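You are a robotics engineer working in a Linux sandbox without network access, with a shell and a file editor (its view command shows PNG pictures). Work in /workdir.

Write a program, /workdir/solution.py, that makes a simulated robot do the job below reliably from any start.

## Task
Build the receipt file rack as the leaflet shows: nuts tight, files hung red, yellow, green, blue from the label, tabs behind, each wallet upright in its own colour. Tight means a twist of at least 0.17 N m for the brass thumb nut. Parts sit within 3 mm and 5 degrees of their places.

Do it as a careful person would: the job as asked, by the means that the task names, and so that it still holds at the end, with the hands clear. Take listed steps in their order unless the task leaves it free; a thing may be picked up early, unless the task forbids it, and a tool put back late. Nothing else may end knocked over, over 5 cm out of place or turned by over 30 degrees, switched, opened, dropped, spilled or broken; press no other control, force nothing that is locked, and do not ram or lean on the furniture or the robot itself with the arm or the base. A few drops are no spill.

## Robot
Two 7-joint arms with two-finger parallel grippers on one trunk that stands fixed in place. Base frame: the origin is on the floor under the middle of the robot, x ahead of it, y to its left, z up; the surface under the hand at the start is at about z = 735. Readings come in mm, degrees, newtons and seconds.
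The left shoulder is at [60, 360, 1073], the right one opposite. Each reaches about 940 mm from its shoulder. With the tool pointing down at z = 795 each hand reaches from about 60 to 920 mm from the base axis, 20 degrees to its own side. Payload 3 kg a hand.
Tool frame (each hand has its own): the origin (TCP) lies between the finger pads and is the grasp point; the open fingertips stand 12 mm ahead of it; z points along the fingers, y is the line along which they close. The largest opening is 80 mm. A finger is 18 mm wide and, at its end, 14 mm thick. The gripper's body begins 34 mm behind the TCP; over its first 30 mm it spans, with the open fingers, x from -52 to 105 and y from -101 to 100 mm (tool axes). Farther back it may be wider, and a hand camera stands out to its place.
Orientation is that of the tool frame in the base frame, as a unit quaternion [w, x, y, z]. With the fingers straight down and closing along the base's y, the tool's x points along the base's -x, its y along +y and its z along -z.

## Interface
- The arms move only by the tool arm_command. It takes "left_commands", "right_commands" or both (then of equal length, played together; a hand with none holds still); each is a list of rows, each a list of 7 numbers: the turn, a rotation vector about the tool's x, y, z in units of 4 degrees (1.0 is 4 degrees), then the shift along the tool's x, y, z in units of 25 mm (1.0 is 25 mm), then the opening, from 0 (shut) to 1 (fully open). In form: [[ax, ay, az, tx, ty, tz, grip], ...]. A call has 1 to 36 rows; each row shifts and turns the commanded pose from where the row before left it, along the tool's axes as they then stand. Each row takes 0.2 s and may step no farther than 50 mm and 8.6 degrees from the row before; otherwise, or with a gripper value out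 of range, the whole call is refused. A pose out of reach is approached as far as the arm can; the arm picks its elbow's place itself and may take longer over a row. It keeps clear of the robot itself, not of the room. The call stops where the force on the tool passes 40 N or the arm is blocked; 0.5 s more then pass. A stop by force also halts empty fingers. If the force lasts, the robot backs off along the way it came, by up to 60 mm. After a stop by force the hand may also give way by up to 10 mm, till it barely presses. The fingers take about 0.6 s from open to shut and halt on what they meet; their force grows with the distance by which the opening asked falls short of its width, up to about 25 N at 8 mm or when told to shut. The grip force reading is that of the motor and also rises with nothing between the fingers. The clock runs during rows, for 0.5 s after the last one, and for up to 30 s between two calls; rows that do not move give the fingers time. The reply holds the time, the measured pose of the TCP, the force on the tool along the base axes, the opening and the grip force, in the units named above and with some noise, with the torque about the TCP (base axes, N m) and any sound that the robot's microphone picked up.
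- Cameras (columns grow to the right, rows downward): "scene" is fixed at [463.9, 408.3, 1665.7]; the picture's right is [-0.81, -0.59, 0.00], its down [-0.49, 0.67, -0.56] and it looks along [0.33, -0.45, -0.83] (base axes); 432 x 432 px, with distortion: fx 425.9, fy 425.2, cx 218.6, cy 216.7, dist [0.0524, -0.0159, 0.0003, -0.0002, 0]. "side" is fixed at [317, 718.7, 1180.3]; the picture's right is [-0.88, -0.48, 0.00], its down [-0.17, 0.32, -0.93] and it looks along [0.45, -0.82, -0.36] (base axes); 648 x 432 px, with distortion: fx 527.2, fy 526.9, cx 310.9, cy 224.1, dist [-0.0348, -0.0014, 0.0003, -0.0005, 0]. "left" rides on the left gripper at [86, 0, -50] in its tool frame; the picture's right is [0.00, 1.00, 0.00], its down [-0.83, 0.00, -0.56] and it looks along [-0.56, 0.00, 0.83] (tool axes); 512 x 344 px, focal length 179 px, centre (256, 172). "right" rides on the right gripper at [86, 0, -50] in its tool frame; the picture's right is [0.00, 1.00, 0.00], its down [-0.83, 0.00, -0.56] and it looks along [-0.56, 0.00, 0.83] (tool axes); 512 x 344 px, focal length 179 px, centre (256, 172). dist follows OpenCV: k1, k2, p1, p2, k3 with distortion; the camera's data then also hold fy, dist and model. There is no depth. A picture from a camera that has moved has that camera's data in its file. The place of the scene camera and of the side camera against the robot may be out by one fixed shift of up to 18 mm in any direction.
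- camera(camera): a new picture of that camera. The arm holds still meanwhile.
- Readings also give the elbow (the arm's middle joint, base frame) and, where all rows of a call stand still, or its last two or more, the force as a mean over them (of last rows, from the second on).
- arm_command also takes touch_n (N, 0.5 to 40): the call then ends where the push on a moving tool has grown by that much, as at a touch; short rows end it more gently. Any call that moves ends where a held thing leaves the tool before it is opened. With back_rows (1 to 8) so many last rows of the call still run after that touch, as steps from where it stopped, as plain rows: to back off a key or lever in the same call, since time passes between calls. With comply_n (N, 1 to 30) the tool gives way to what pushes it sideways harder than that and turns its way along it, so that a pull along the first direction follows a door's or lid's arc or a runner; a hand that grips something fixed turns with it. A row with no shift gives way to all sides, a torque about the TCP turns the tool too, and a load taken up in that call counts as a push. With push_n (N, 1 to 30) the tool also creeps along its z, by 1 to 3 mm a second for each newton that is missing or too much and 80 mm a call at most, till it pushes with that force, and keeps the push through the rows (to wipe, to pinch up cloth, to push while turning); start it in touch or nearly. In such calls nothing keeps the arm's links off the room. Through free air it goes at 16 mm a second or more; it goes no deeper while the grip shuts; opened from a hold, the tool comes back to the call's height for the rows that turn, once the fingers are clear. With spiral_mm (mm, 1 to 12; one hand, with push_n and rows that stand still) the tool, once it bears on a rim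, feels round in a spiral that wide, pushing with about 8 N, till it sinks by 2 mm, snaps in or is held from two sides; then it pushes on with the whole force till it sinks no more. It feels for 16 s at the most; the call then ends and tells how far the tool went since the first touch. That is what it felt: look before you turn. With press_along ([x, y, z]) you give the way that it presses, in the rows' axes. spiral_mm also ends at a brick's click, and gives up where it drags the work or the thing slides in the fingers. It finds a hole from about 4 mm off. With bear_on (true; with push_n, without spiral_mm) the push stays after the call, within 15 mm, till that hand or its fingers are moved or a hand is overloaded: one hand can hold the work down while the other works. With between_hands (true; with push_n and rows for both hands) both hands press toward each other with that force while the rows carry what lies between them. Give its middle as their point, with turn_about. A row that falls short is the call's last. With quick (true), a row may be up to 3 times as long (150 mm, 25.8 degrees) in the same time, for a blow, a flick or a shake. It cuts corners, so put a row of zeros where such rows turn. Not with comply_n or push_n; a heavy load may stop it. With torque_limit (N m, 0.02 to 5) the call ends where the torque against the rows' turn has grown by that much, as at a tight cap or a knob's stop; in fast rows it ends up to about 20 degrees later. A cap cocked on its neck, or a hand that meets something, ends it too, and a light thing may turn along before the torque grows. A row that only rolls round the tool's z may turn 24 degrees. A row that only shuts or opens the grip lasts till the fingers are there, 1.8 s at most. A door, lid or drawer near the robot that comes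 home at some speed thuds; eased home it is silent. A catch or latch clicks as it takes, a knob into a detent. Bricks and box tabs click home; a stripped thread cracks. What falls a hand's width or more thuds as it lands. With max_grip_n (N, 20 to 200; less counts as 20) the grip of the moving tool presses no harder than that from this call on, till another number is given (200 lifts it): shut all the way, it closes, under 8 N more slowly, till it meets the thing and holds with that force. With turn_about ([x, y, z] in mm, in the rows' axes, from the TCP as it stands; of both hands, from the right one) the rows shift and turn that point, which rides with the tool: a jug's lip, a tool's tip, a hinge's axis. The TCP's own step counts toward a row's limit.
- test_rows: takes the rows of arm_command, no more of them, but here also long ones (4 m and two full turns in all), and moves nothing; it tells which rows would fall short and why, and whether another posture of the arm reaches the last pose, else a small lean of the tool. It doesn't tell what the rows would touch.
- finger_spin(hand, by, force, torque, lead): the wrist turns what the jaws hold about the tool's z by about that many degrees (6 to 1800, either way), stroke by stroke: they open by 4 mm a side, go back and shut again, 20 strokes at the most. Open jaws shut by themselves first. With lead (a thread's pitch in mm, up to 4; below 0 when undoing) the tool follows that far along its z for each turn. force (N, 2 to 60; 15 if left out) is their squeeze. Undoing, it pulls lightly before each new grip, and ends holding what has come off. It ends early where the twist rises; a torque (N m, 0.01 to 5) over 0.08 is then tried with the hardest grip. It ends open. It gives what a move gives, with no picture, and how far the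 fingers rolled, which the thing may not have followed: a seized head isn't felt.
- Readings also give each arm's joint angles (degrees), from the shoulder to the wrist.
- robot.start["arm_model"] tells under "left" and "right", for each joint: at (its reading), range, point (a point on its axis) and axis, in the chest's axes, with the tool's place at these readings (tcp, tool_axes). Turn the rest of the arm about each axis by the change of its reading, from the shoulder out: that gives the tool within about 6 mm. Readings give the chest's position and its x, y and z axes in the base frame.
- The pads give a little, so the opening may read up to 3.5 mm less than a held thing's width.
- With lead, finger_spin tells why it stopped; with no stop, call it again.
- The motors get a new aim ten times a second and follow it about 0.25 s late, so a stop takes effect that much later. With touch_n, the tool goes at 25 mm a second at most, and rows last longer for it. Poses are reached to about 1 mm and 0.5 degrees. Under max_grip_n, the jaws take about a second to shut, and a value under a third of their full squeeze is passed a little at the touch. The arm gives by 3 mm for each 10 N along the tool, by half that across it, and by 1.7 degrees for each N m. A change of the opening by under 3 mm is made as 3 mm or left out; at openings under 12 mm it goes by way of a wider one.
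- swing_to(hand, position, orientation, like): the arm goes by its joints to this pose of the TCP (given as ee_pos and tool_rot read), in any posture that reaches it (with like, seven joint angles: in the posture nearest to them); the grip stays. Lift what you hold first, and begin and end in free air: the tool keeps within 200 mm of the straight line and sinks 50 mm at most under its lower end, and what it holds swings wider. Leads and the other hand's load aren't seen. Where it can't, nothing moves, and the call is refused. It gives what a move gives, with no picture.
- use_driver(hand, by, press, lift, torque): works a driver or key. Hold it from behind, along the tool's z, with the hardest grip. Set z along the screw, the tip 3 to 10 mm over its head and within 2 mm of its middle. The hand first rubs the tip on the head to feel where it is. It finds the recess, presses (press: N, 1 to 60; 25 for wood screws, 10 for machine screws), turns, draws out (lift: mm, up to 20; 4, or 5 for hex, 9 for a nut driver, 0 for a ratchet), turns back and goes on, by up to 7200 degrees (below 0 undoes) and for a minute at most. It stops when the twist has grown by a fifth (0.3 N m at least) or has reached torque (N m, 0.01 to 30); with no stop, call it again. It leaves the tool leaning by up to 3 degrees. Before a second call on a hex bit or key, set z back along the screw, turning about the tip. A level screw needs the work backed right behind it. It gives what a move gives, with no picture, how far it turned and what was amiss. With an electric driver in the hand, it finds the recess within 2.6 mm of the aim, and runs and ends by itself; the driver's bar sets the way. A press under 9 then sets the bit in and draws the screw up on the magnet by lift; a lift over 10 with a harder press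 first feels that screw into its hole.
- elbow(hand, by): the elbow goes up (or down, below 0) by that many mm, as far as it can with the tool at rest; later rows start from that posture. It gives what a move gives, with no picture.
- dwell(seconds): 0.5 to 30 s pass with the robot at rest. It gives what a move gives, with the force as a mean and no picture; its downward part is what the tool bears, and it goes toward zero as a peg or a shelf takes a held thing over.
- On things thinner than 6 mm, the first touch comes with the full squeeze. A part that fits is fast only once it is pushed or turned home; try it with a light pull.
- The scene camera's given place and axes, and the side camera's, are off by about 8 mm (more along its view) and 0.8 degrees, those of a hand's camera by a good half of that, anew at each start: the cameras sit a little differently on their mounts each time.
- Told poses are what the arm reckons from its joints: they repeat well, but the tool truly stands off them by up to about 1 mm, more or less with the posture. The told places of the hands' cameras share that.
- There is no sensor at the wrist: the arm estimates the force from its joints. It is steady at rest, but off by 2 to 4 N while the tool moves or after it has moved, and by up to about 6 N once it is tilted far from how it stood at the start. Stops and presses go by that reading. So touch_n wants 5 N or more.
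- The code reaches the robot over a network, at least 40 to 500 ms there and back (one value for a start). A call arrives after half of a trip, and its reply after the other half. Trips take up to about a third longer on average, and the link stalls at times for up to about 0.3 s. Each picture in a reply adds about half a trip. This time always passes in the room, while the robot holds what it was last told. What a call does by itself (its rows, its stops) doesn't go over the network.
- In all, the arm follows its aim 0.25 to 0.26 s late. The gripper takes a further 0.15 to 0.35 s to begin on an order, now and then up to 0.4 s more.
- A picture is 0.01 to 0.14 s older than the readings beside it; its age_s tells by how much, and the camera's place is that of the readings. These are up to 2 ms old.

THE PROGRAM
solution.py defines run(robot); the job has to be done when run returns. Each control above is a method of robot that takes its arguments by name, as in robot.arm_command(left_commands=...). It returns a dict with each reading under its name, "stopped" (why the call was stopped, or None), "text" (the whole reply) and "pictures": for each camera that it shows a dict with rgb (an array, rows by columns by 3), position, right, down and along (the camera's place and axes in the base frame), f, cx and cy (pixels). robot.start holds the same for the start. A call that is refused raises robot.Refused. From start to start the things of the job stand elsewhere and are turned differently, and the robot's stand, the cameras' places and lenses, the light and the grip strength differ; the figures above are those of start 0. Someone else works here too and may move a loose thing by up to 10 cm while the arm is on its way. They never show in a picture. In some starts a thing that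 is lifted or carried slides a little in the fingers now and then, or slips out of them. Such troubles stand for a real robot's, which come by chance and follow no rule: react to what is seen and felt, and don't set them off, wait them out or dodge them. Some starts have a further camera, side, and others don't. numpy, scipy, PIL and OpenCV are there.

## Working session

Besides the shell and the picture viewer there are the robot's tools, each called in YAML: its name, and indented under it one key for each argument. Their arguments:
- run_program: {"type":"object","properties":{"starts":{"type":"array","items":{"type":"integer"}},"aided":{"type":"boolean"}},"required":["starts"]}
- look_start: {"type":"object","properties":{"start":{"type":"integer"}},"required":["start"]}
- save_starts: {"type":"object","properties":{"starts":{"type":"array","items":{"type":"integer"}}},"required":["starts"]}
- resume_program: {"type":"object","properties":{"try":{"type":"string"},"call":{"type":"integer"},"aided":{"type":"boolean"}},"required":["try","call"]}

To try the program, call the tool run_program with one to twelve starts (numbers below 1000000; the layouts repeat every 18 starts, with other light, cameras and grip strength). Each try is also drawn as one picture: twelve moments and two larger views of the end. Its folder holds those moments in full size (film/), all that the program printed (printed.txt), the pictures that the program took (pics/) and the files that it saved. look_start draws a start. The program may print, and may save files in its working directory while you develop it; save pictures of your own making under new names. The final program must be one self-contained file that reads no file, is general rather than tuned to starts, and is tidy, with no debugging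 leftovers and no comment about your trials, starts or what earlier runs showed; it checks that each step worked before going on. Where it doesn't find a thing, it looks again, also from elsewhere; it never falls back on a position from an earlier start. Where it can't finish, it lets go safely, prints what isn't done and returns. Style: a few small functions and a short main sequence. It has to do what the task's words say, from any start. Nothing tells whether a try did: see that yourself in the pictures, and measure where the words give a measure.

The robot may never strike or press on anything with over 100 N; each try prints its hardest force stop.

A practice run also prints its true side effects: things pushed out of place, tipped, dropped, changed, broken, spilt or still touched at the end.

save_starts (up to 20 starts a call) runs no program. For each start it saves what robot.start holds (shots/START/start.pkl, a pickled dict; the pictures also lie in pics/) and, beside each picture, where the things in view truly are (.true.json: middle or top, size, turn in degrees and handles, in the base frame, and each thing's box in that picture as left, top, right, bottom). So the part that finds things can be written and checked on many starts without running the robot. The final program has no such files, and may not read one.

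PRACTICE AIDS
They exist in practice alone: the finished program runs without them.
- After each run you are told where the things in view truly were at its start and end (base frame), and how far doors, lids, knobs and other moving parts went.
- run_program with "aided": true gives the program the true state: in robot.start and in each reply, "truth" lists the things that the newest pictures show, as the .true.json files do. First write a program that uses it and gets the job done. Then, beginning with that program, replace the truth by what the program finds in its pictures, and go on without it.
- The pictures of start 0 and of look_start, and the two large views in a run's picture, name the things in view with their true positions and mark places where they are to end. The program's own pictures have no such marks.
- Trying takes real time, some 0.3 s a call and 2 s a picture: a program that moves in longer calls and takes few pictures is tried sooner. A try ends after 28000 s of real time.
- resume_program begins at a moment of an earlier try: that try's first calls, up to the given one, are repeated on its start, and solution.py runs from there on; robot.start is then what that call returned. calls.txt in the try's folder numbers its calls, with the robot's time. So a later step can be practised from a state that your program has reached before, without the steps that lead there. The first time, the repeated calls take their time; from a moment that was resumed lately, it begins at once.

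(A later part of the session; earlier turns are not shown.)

View /workdir/v/a.png

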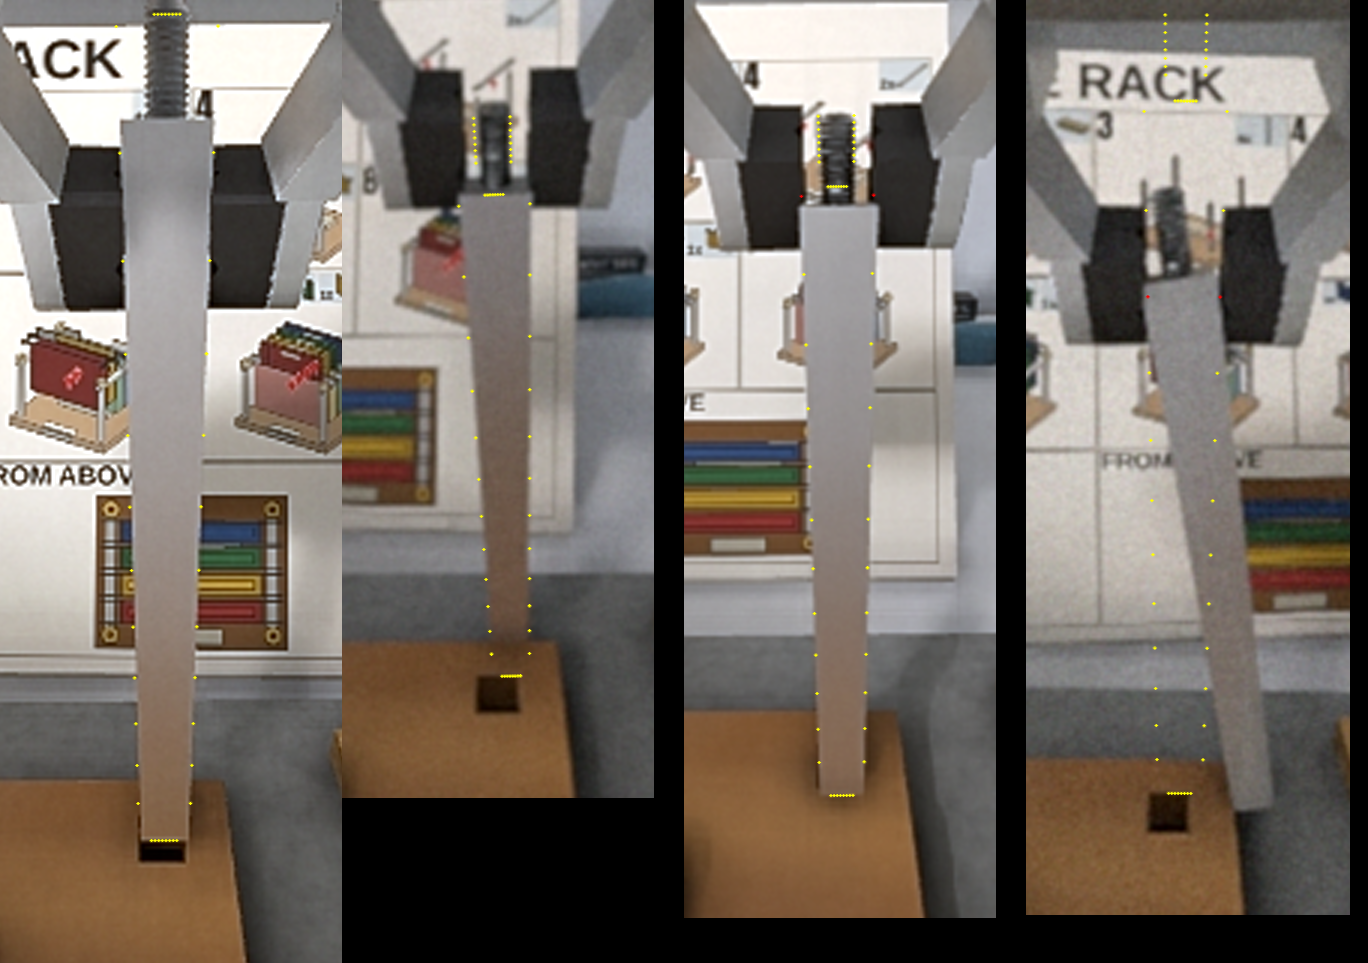

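```bash
cd /workdir && wc -l src/*.py dev/*.py && cat src/00_head.py src/10_arm.py
```

```text
   101 src/00_head.py
   142 src/10_arm.py
   266 src/20_vision.py
    61 src/25_kit.py
   247 src/30_job.py
    77 src/40_weight.py
    55 src/50_posts.py
    47 src/55_rails.py
   140 src/60_nuts.py
    85 src/70_files.py
    41 src/80_wallets.py
   260 src/85_strays.py
    71 src/90_main.py
    43 dev/base0.py
     8 dev/cases.py
     5 dev/cfg.py
    39 dev/dv.py
    13 dev/elb.py
     3 dev/env.py
    31 dev/fake.py
    18 dev/geo.py
    84 dev/hooks.py
     7 dev/pics.py
    15 dev/show.py
     2 dev/sub.py
    10 dev/t.py
    23 dev/t2.py
    15 dev/t_cal.py
    27 dev/t_geo.py
    63 dev/t_hunt.py
    19 dev/t_loc.py
    34 dev/t_post.py
    25 dev/t_sight.py
    14 dev/t_stock.py
    68 dev/vis0.py
  2159 total
"""Builds the receipt file rack: weight, posts, rails, nuts, files, wallets.

Lengths are in mm and angles in degrees. Every part is found by fitting its edges to pictures of
the hand cameras, which are calibrated on the rack's base at the start.
"""
import cv2
import numpy as np
from scipy.spatial.transform import Rotation

X, Y, Z = np.eye(3)


class Trouble(Exception):
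    """A step did not work."""


# ---------------------------------------------------------------- poses

def vec(*values):
    return np.array(values, float)


def unit(v):
    return v / np.maximum(np.linalg.norm(v, axis=-1, keepdims=True), 1e-9)


def pose(x=0., y=0., z=0., yaw=0., pitch=0., roll=0.):
    """A 4 x 4 pose. A positive pitch swings what hangs below it forward, a roll to the left."""
    T = np.eye(4)
    T[:3, :3] = Rotation.from_euler("ZYX", [yaw, -pitch, roll], degrees=True).as_matrix()
    T[:3, 3] = x, y, z
    return T


DOWN = np.diag([-1., 1., -1., 1.])      # fingers down, hand camera toward the robot
inv = np.linalg.inv


def at(T):
    return T[:3, 3].copy()


def moved(T, shift):
    return pose(*shift) @ T


def apply(T, points):
    return np.asarray(points, float) @ T[:3, :3].T + T[:3, 3]


def turn_of(T):
    return Rotation.from_matrix(T[:3, :3]).as_rotvec(degrees=True)


def angle(A, B):
    return np.linalg.norm(turn_of(inv(A) @ B))


def tilt_of(T):
    return np.degrees(np.arccos(np.clip(T[2, 2], -1, 1)))


def yaw_of(T):
    return np.degrees(np.arctan2(-T[0, 1], T[1, 1]))


def about(point, turn):
    """The motion that turns things about a point by a rotation vector."""
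    T = np.eye(4)
    T[:3, :3] = Rotation.from_rotvec(turn, degrees=True).as_matrix()
    return pose(*point) @ T @ pose(*-np.asarray(point))


def numbers(T):
    """The six numbers from which pose builds T."""
    return np.r_[at(T), Rotation.from_matrix(T[:3, :3]).as_euler("ZYX", degrees=True) * (1, -1, 1)]


def hand(*place):
    return pose(*place) @ DOWN


def blend(A, B, share):
    """A tool pose on the way from A to B, on which the hand never turns its back to the robot."""
    if angle(A, B) < 45:
        return pose(*share * (at(B) - at(A))) @ about(at(A), share * turn_of(B @ inv(A))) @ A
    return hand(*(1 - share) * numbers(A @ DOWN) + share * numbers(B @ DOWN))


def raised(T, height):
    return moved(T, (0, 0, max(0, height - T[2, 3])))


def distance(A, B):
    return np.linalg.norm(at(A) - at(B))


def shifted_to(T, x, y):
    return moved(T, (x - T[0, 3], y - T[1, 3], 0))


# ---------------------------------------------------------------- arms

STRETCH = 719.          # shoulder to wrist, with the elbow straight


class Arm:
    """One arm with its gripper and hand camera."""

    def __init__(self, job, robot, name):
        self.job, self.robot, self.name, self.side = job, robot, name, 1 if name == "left" else -1
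        self.shoulder = vec(*robot.start["chest position"]) + robot.start["arm_model"][name]["point"][0]
        self.mount, self.bias, self.white = np.zeros(6), np.zeros(3), np.ones(3)
        self.read(robot.start)
        self.aim, self.grip, self.holding = self.tool, min(self.width, 80.), False

    def read(self, reply):
        w, x, y, z = reply[self.name + "_tool_rot"]
        self.tool = pose(*reply[self.name + "_ee_pos"] - self.bias)
        self.tool[:3, :3] = Rotation.from_quat([x, y, z, w]).as_matrix()
        self.width = reply[self.name + "_gripper_width"]
        self.force = vec(*reply[self.name + "_wrist_force"])
        self.torque = vec(*reply[self.name + "_ft_torque"])
        self.joints, self.elbow = reply[self.name + "_joint angles"], reply[self.name + "_elbow"]

    def slack(self, T):
        """By how much the wrist stays within the arm's stretch at this tool pose."""
        wrist = at(T) - 207 * T[:3, 2] - self.shoulder
        along = wrist @ T[:3, 2]
        return STRETCH - np.hypot(along, np.sqrt(wrist @ wrist - along ** 2) - 88)

    def rows(self, targets, step=40., turn=8.):
        """Rows that lead through the targets, in the whole tenths in which the arm takes them."""
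        rows = []
        for target in targets:
            start = self.aim
            sweep = angle(start, target)
            if sweep >= 45:
                sweep = np.abs(numbers(target @ DOWN) - numbers(start @ DOWN))[3:].sum()
            count = np.ceil(max(1, distance(start, target) / step, sweep / turn))
            for share in np.arange(1, count + 1) / count:
                change = inv(self.aim) @ blend(start, target, share)
                spin, shift = turn_of(change).round(1), at(change).round(1)
                rows.append([*(spin / 4).tolist(), *(shift / 25).tolist(), self.grip / 80])
                self.aim = self.aim @ pose(*shift) @ about((0, 0, 0), spin)
        return rows

    def follows(self, *targets):
        """Asks the robot whether the arm can go along a path."""
        aim, rows = self.aim, self.rows(targets, 300, 30)
        self.aim = aim
        text = self.robot.test_rows(**{self.name + "_commands": rows[:36]})["text"]
        note("test", len(rows), text[:300])  #dev
        return "short by" not in text

    def send(self, rows, **options):
        """Plays rows and tells whether they were stopped."""
        for first in range(0, len(rows), 36):
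            reply = self.robot.arm_command(**{self.name + "_commands": rows[first:first + 36]}, **options)
            self.read(reply)
            short = "short by" in reply["text"]
            if reply["stopped"] or short:
                self.aim = self.tool
            if self.holding and self.width < max(self.holding - 1.5, self.holding / 2):
                self.part_with()
                note("LOST", self.job.part.name, six(self.job.loose), self.width, "after", self.robot.last["time_s"] - self.since, at(self.tool) - self.whence)  #dev
                raise Trouble(f"the {self.job.part.name} slipped out of the fingers")
            if short:
                raise Trouble(f"the {self.name} arm cannot reach that far")
            if reply["stopped"]:
                return True
        return False

    def glide(self, *targets, step=40., turn=8.):
        """Commands a path. A turn of the hand swings the elbow out, so that is lifted when it nears the wall."""
        rows = self.rows(targets, step, turn)
        while rows:
            swings = np.cumsum([10 * np.linalg.norm(row[:3]) for row in rows])
            count = max(1, np.sum(swings < self.job.elbow_room(self)))
            if self.send(rows[:count]):
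                raise Trouble(f"the {self.name} hand met something on its way")
            if self.job.elbow_room(self) < 40:
                self.read(self.robot.elbow(hand=self.name, by=150))
                note("elbow", self.elbow, self.joints, at(self.tool), self.robot.last["text"][-200:])  #dev
            rows = rows[count:]

    def move(self, *targets, step=40., turn=8., within=3.):
        """Goes along a path that ends in free air, and makes up for what the hand is off at the end."""
        self.glide(*targets, step=step, turn=turn)
        error = inv(self.aim) @ self.tool
        if max(np.linalg.norm(at(error)), 2.5 * np.linalg.norm(turn_of(error))) > within:
            self.aim = self.tool
            self.glide(targets[-1])

    def swing(self, target, like=(0, -20, 0, 145, 0, 55, 0)):
        """Goes to a pose by the joints, and leaves them in a given posture."""
        x, y, z, w = Rotation.from_matrix(target[:3, :3]).as_quat().tolist()
        self.read(self.robot.swing_to(hand=self.name, position=(at(target) + self.bias).tolist(),
                                      orientation=[w, x, y, z], like=list(like)))
        self.aim = self.tool
        note("swing", self.name, at(self.tool) - at(target), angle(self.tool, target), self.joints)  #dev

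    def feel(self, target, force=5., step=3.):
        """Moves slowly and tells whether the hand touched something."""
        start = self.aim
        touched = self.send(self.rows([target], step), touch_n=force)
        if touched:
            way = at(target) - at(start)
            self.aim = blend(start, target, (at(self.tool) - at(start)) @ way / (way @ way))
        return touched

    def press(self, target, force, way=-Z, step=4., **options):
        """Moves while it pushes one way with a force."""
        along = (way @ self.aim[:3, :3]).tolist()
        self.send(self.rows(4 * [target], step), push_n=force, press_along=along, **options)
        self.aim = moved(self.aim, way * ((at(self.tool) - at(self.aim)) @ way))

    def part_with(self):
        """Notes where the held part leaves the fingers."""
        if self.holding:
            self.job.loose, self.holding = self.tool @ self.load, False

    def open(self, width):
        self.part_with()
        self.grip = float(width)
        self.send(self.rows([self.aim]))

    def shut(self, thickness, grip):
        """Takes hold of a part of about that thickness, with the hand at grip in the part's frame."""
        self.open(0)
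        if not max(thickness - 4, .3) < self.width < thickness + 2.5:
            raise Trouble(f"the grip closed to {self.width} mm on a part of {thickness} mm")
        self.holding, self.load = self.width, inv(grip)
        self.since, self.whence = self.robot.last["time_s"], at(self.tool)  #dev

    def look(self):
        self.send(self.rows([self.aim]))
        picture = self.robot.camera(camera=self.name)["pictures"][self.name]
        picture["position"] = picture["position"] - self.bias
        self.view = View(picture, self.mount, self.white, self.tool, self.width)
        return self.view
```

```bash
cd /workdir && cat src/20_vision.py src/25_kit.py
```

```text
# ---------------------------------------------------------------- pictures

# A tone is the way in which the colour changes when an edge is crossed into a part.
BRIGHT = vec(1, 1, 1) / 3
DARK = -BRIGHT
WARM = vec(.7, 0, -.7)
PAPER = vec(0, .5, .5)
COOL = vec(-.3, 0, 1)
ANY = vec(0, 0, 0)

FIX = (0, 1)            # a range that is not searched

# Hue, its spread, and the range of saturation of each material.
COLOURS = {"wood": (29, 9, .35, .85), "granite": (40, 14, .15, .42), "brass": (43, 8, .5, 1.),
           "red": (2, 14, .4, 1.), "yellow": (45, 9, .5, 1.), "green": (131, 30, .25, 1.),
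           "blue": (218, 22, .35, 1.)}


def sample(image, pixels):
    pixels = np.clip(pixels, -9, 999).astype(np.float32)
    return cv2.remap(image, pixels[..., 0], pixels[..., 1], cv2.INTER_CUBIC, borderMode=cv2.BORDER_REPLICATE)


class View:
    """A picture of a hand camera, with the camera's corrected place."""

    def __init__(self, picture, mount, white, tool, opening):
        self.rgb = (picture["rgb"] / white).astype(np.float32)
        self.focal, self.centre = picture["f"], vec(picture["cx"], picture["cy"]) - .5
        self.told = np.eye(4)
        self.told[:3] = np.column_stack([picture[k] for k in ("right", "down", "along", "position")])
        self.tool, self.opening, self.blocks = tool, opening, []
        self.remount(mount)

    def remount(self, mount):
        self.camera = self.told @ pose(*mount)
        self.eye = at(self.camera)

    def project(self, points):
        local = (points - self.eye) @ self.camera[:3, :3]
        return self.centre + self.focal * local[..., :2] / np.maximum(local[..., 2:], 1.)

    def pick(self, image, points):
        """The values of an image where the points appear."""
        pixels = np.clip(np.rint(self.project(points)), 0, vec(*image.shape[::-1]) - 1).astype(int)
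        return image[pixels[..., 1], pixels[..., 0]]

    def shows(self, points):
        """Which points lie within the picture and are not behind a finger or a known part."""
        pixels = self.project(points)
        seen = np.all((pixels > 2) & (pixels < vec(*self.rgb.shape[1::-1]) - 3), axis=-1)
        eye, ends = apply(inv(self.tool), self.eye), apply(inv(self.tool), points)
        for x in (-9, 0, 9):
            share = (eye[0] - x) / np.maximum(eye[0] - ends[..., 0], 1e-6)
            cut = eye + share[..., None] * (ends - eye)
            side = np.abs(cut[..., 1]) - self.opening / 2 - np.clip(-.5 * (cut[..., 2] + 8), 0, 12)
            seen &= ~((share < 1) & (cut[..., 2] < 13.5) & (side > -1.5) & (side < 17))
        for shape, T in self.blocks:
            eye, ends = apply(inv(T), self.eye), apply(inv(T), points)
            low, high = ((bound - eye) / (ends - eye + 1e-9)
                         for bound in (shape.min((0, 1)) - 1.5, shape.max((0, 1)) + 1.5))
            enter, leave = np.minimum(low, high).max(-1), np.maximum(low, high).min(-1)
            seen &= (enter > leave) | (enter > 1) | (leave < 0)
        return seen

    def likeness(self, colour):
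        """For each pixel, from 0 to 1, how much it looks like a material; a half behind the fingers."""
        h, s, v = cv2.split(cv2.cvtColor(cv2.GaussianBlur(self.rgb, (0, 0), .7), cv2.COLOR_RGB2HSV))
        if colour in ("metal", "bright metal"):
            ground = cv2.morphologyEx(cv2.GaussianBlur(v, (0, 0), 1), cv2.MORPH_OPEN, np.ones((31, 31)))
            if colour == "bright metal":
                mat = vec(750, 0, MAT) + grid((160, 6), (500, 6), FIX)
                ground = np.maximum(ground, 1.1 * np.median(self.pick(v, mat)[self.shows(mat) & (self.pick(s, mat) < .2)]))
            like = np.clip((v / (ground + 1) - 1.1) / .2, 0, 1) * np.clip((.22 - s) / .08, 0, 1)
        else:
            hue, spread, low, high = COLOURS[colour]
            like = (np.clip(3 - 2.5 * np.abs((h - hue + 180) % 360 - 180) / spread, 0, 1)
                    * np.clip((s - low) / .1 + .5, 0, 1) * np.clip((high - s) / .1 + 1, 0, 1)
                    * np.clip(v / 6 - 1, 0, 1))
            like = np.maximum(like, (v < 16) * cv2.dilate(cv2.blur(like, (3, 3)), np.ones((31, 31))))
        pixels = np.dstack(np.meshgrid(np.arange(h.shape[1]), np.arange(h.shape[0])))
        rays = np.dstack([(pixels - self.centre) / self.focal, np.ones_like(h)])
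        return np.where(self.shows(apply(self.camera, 900 * rays)), like, .5).astype(np.float32)

    def sharpness(self):
        """For each pixel, from 0 to 1, how much of an edge it lies on."""
        rise = cv2.morphologyEx(cv2.GaussianBlur(self.rgb, (0, 0), .6), cv2.MORPH_GRADIENT, np.ones((3, 3)))
        return 1 - 30 / (np.linalg.norm(rise, axis=2) + 30)

    def grey(self, points):
        """The camera's colour cast, from points that mostly lie on grey surfaces."""
        colours = sample(self.rgb, self.project(points)[None])[0][self.shows(points)] + 1
        colours /= colours.mean(1, keepdims=True)
        cast = np.median(colours, 0)
        for radius in (.2, .12, .07):
            cast = colours[np.linalg.norm(colours - cast, axis=1) < radius].mean(0)
        return cast


def line(a, b, inward, tone, count=6, trim=.12):
    """Edge samples from a to b. Each row holds a point, its tangent, the way inward and the tone."""
    a, b = vec(*a), vec(*b)
    points = a + np.linspace(trim, 1 - trim, count)[:, None] * (b - a)
    return np.hstack([points, np.tile(np.r_[unit(b - a), inward, tone], (count, 1))])


def rectangle(centre, half_x, half_y, tone, count=6, trim=.12):
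    corners = [vec(*centre) + (i * half_x, j * half_y, 0) for i, j in ((1, 1), (-1, 1), (-1, -1), (1, -1))]
    return np.vstack([line(a, b, np.cross(Z, unit(b - a)), tone, count, trim)
                      for a, b in zip(corners, corners[1:] + corners[:1])])


def circle(centre, radius, tone, count=12):
    angles = (np.arange(count) + .5) * 2 * np.pi / count
    out = np.column_stack([np.cos(angles), np.sin(angles), 0 * angles])
    return np.hstack([centre + radius * out, np.cross(Z, out), -out, np.tile(tone, (count, 1))])


def placed(edges, T):
    turn = T[:3, :3].T
    return np.hstack([apply(T, edges[:, :3]), edges[:, 3:6] @ turn, edges[:, 6:9] @ turn, edges[:, 9:]])


def contrast(change, tones):
    return np.where(tones.any(-1), np.sum(change * tones, -1), np.linalg.norm(change, axis=-1) / 2)


def find_edges(view, edges, span, faint=4.):
    """Searches across each edge sample: the normals, the places along them, and which were found."""
    points, tones = edges[:, :3], edges[:, 9:]
    pixels = view.project(points)
    along = unit(view.project(points + edges[:, 3:6]) - pixels)
    normal = along[:, ::-1] * (1, -1)
    normal *= np.sign(np.sum(normal * (view.project(points + edges[:, 6:9]) - pixels), 1))[:, None]
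    steps = np.arange(-span - 1.5, span + 1.6, .5)
    colours = sum(sample(view.rgb, (pixels + k * along)[:, None] + steps[:, None] * normal[:, None])
                  for k in (-1, 0, 1)) / 3
    rise = contrast(colours[:, 4:] - colours[:, :-4], tones[:, None])
    best, rows = np.argmax(rise[:, 1:-1], 1) + 1, np.arange(len(edges))
    before, peak, after = (rise[rows, best + k] for k in (-1, 0, 1))
    found = (peak > faint) & (peak >= before) & (peak >= after) & view.shows(points)
    offset = steps[2 + best] + .25 * (before - after) / np.minimum(before - 2 * peak + after, -1e-6)
    return normal, np.sum(normal * pixels, 1) + offset, found


def fit(views, model, doubt, spans=(5, 3, 2)):
    """Fits the numbers x of model(x, view) -> edges, which lie within about doubt of zero.

    Returns x and the share of the visible edge samples that the pictures bear out.
    """
    x, doubt = np.zeros(len(doubt)), vec(*doubt)
    for span in spans:
        marks = [find_edges(view, model(x, view), span) for view in views]

        def misses(x):
            pixels = [view.project(model(x, view)[:, :3]) for view in views]
            return np.concatenate([(np.sum(normal * p, 1) - place)[found]
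                                   for p, (normal, place, found) in zip(pixels, marks)])

        miss = misses(x)
        slope = np.column_stack([(misses(x + d) - miss) / .02 for d in .02 * np.eye(len(x))])
        step = np.zeros(len(x))
        for scale in span * vec(1, .5, .3, .2, .2, .2):
            weighted = slope.T / (1 + ((miss + slope @ step) / scale) ** 2) ** 2
            step = -np.linalg.solve(weighted @ slope + np.diag(.25 / doubt ** 2),
                                    weighted @ miss + .25 * x / doubt ** 2)
        x = x + step
    visible = sum(view.shows(model(x, view)[:, :3]).sum() for view in views)
    return x, np.sum(np.abs(misses(x)) < .8) / max(visible, 12)


def prism(footprint, height):
    """The top and the bottom corners of a part whose origin is the middle of its top."""
    return np.array([[(x, y, z) for x, y in footprint] for z in (0, -height)], float)


def box(length, width, height):
    return prism([(i * length / 2, j * width / 2) for i, j in ((1, 1), (-1, 1), (-1, -1), (1, -1))], height)


def block(xs, ys, zs):
    """A box between two bounds along each axis."""
    return box(np.ptp(xs), np.ptp(ys), np.ptp(zs)) + (np.mean(xs), np.mean(ys), max(zs))


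def ridges(shape):
    """Samples along all edges of a prism: point, tangent, and the normals of the two faces that meet."""
    (top, bottom), samples = shape, []
    sides = unit(np.cross(np.roll(top, -1, 0) - top, Z))
    for i in range(len(top)):
        for a, b, face in ((top[i - 1], top[i], Z), (bottom[i - 1], bottom[i], -Z), (top[i], bottom[i], sides[i])):
            samples.append(line(a, b, sides[i - 1], face, int(np.clip(np.linalg.norm(b - a) / 4, 2, 20)), .06))
    return np.vstack(samples)


def bounding(ridge, eye):
    """Which samples of a prism's edges lie on its outline, from each place of the eye in the prism's frame."""
    first, second = (eye @ face.T > np.sum(ridge[:, :3] * face, 1) for face in (ridge[:, 6:9], ridge[:, 9:]))
    return first != second


def outline(shape, T, view):
    """The edges that bound a prism in a view, in the prism's own frame."""
    ridge = ridges(shape)
    ridge = ridge[bounding(ridge, apply(inv(T), view.eye))]
    return np.hstack([ridge[:, :6], -ridge[:, 6:9] - ridge[:, 9:], 0 * ridge[:, :3]])


def grid(*ranges):
    """All combinations of values from -half to half, for each (half, step)."""
    values = [np.arange(-(half // step), half // step + 1) * step for half, step in ranges]
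    return np.stack(np.meshgrid(*values, indexing="ij"), -1).reshape(-1, len(ranges))


def poses(rows):
    """Many poses at once, from rows of the six numbers that pose takes."""
    T = np.tile(np.eye(4), (len(rows), 1, 1))
    T[:, :3, :3] = Rotation.from_euler("ZYX", rows[:, 3:] * (1, -1, 1), degrees=True).as_matrix()
    T[:, :3, 3] = rows[:, :3]
    return T


def spread(T, points):
    """The points of a part in each of many poses."""
    return points @ T[:, :3, :3].transpose(0, 2, 1) + T[:, None, :3, 3]


def support(view, edges, T):
    """For each of many poses, from 0 to 1, how well the picture shows edges where a part's would lie."""
    middle, ahead, inside = (view.project(spread(T, edges[:, :3] + d)) for d in (0, edges[:, 3:6], edges[:, 6:9]))
    normal = unit(ahead - middle)[..., ::-1] * (1, -1)
    normal *= np.sign(np.sum(normal * (inside - middle), -1, keepdims=True))
    rise = contrast(sample(view.rgb, middle + normal) - sample(view.rgb, middle - normal), edges[:, 9:]).clip(0)
    return (rise / (rise + 13)).mean(1)


def fill(view, like, shape, T, margin, thinning=1):
    """For each of many poses, how full of its colour a prism is, and by how much fuller than its surroundings."""
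    ridge = ridges(shape)[::thinning]
    outward = np.clip(ridge[:, 6:9] + ridge[:, 9:], -1, 1)
    inner = ridge[:, :3] - outward * np.minimum(margin, .35 * np.ptp(shape, axis=(0, 1)))
    full = view.pick(like, spread(T, inner)).mean(1)
    rim = bounding(ridge, np.einsum("nji,nj->ni", T[:, :3, :3], view.eye - T[:, :3, 3]))
    return full, full - np.average(view.pick(like, spread(T, ridge[:, :3] + outward * margin)), 1, rim + 1e-6)


def search(view, part, guess, ranges, pivot=np.eye(4)):
    """The pose near a guess at which a part best fills a patch of its colour and meets edges, and how full it is.

    The ranges are (half width, step) for x, y, z, yaw and pitch, in the part's frame.
    """
    like = view.likeness(part.colour)
    for _ in range(3):
        T, step = guess @ pivot @ poses(grid(*ranges, FIX)) @ inv(pivot), min(ranges[0][1], ranges[1][1])
        if len(T) > 3000:
            T = T[np.argsort(-fill(view, like, part.shape, T, max(1.5, step), 11)[0])[:max(3000, len(T) // 20)]]
        full, score = fill(view, like, part.shape, T, max(1.5, step))
        if step <= 1:
            edges = part.edges(guess, view)
            edges = edges[view.shows(apply(guess, edges[:, :3]))]
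            score = score * (part.colour != "metal") + 2 * support(view, edges, T)
        guess = T[np.argmax(score)]
        ranges = [(min(half, step), step / 2) for half, step in ranges]
    return guess, full[np.argmax(score)]


# ---------------------------------------------------------------- the kit

class Part:
    """A kind of part. Its origin is the middle of its top; the fingers close along its y.

    It is known in pictures by its colour and outline, or by the given edges. Its play is how far
    it is looked for in the fingers: along its x, along its z and in pitch. Its bulk includes what
    stands out from its shape.
    """

    def __init__(self, name, colour, shape, *marks, outlined=True, play=(4, 12, 12), bulk=None):
        self.name, self.colour, self.shape, self.marks, self.play = name, colour, shape, marks, play
        self.outlined, self.bulk = outlined, shape if bulk is None else bulk
        self.thickness, self.middle = np.ptp(shape[..., 1]), pose(*shape.mean((0, 1)))

    def edges(self, T, view):
        return np.vstack([*self.marks, *[outline(self.shape, T, view)] * self.outlined])


MAT = 744.              # height of the mat on which the kit lies

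# Places on the base, from the middle of its top; its label is toward -x.
SOCKETS = FAR_LEFT, NEAR_LEFT, FAR_RIGHT, NEAR_RIGHT = [vec(i * 82, j * 106, 0) for j in (1, -1) for i in (1, -1)]
POCKET = vec(30, 0, 0)
PLACES = {"blue": 51., "green": 17., "yellow": -17., "red": -51.}       # of the files along the rails
POST_TOP = 136.                 # of a fitted post's square part
RAIL_TOP = POST_TOP + 6
NUT_TOP = RAIL_TOP + 14         # of a tight nut
FILE_TOP = RAIL_TOP + 7         # of a hung file's walls
WALLET_TOP = FILE_TOP + 15      # of a wallet that stands in its file
LABEL = block((-101, -73), (-41, 41), (-20, 0))
BASE_EDGES = np.vstack([np.delete(rectangle((0, 0, 0), 100, 125, WARM, 12, .05), np.s_[12:24], 0),
                        *(rectangle(socket, 6.2, 6.2, (DARK - WARM) / 2, 3, .25) for socket in SOCKETS),
                        rectangle(POCKET, 25.7, 65.7, DARK, 8), rectangle((-84, 0, 0), 10.4, 40.4, PAPER)])

BASE = Part("base", "wood", box(200, 250, 22))
WEIGHT = Part("weight", "granite", box(130, 50, 30))
POST = Part("post", "metal", box(12, 12, 152),
            *(line((-6, y, 0), (-6, y, -140), -Y * y, ANY, 12, .01) for y in (-6, 6)),
            *(line((0, y, 3), (0, y, 12), -Y * y, DARK, 8) for y in (-3, 3)),
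            line((-5, -2, 0), (-5, 2, 0), -Z, BRIGHT, 8), line((-6, -4, -152), (-6, 4, -152), Z, COOL, 8),
            outlined=False, play=(2, 24, 14), bulk=block((-6, 6), (-6, 6), (-152, 13)))
RAIL = Part("rail", "metal", box(188, 14, 6), rectangle((0, 0, 0), 94, 7, ANY, 10, .06),
            *(circle((x, 0, 0), 3.9, DARK) for x in (-82, 82)), outlined=False, play=(7, 8, 4))
NUT = Part("nut", "brass", prism(circle(0, 11, ANY, 24)[:, :2], 10.5),
           circle(0, 11, ANY, 24), circle(-10.5 * Z, 11, ANY, 24)[[7, 8, 9, 14, 15, 16]],
           circle(-14 * Z, 6.5, ANY, 16)[5:11], *(line((-1, y, 0), (-1, y, -10), -Y * y, ANY, 4) for y in (-11, 11)),
           outlined=False, play=(.4, 8, .9), bulk=box(20, 20, 14))
FILES = {colour: Part(colour + " file", colour, box(184, 30, 125), line((-90, -12, -20), (-90, 12, -20), -X, BRIGHT, 12),
                      bulk=block((-118.5, 118.5), (-15, 15), (-125, 22))) for colour in PLACES}
WALLETS = {colour: Part(colour + " wallet", colour, box(164, 11, 136)) for colour in PLACES}

# What stands fixed round the kit, from the middle of the base's top as it lies at first.
TABLE_FRONT = block((-262, -217), (-600, 600), (-120, -31))
LEAFLET = block((135, 330), (-330, 330), (-31, 300))
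FURNITURE = [TABLE_FRONT, LEAFLET, block((-217, 500), (-600, 600), (-120, -31)),
             block((-215, 130), (-440, 470), (-31, -22)), block((-500, 500), (-700, -625), (-120, 700)),
             *(block((-212, -129), (y - 5, y + 5), (-22, -14)) for y in (-48, 48)),         # the rails' rests
             *(block((x - 13, x + 13), (-195, -169), (-22, -10)) for x in (-80, -25, 30, 85))]      # the posts' holders
```

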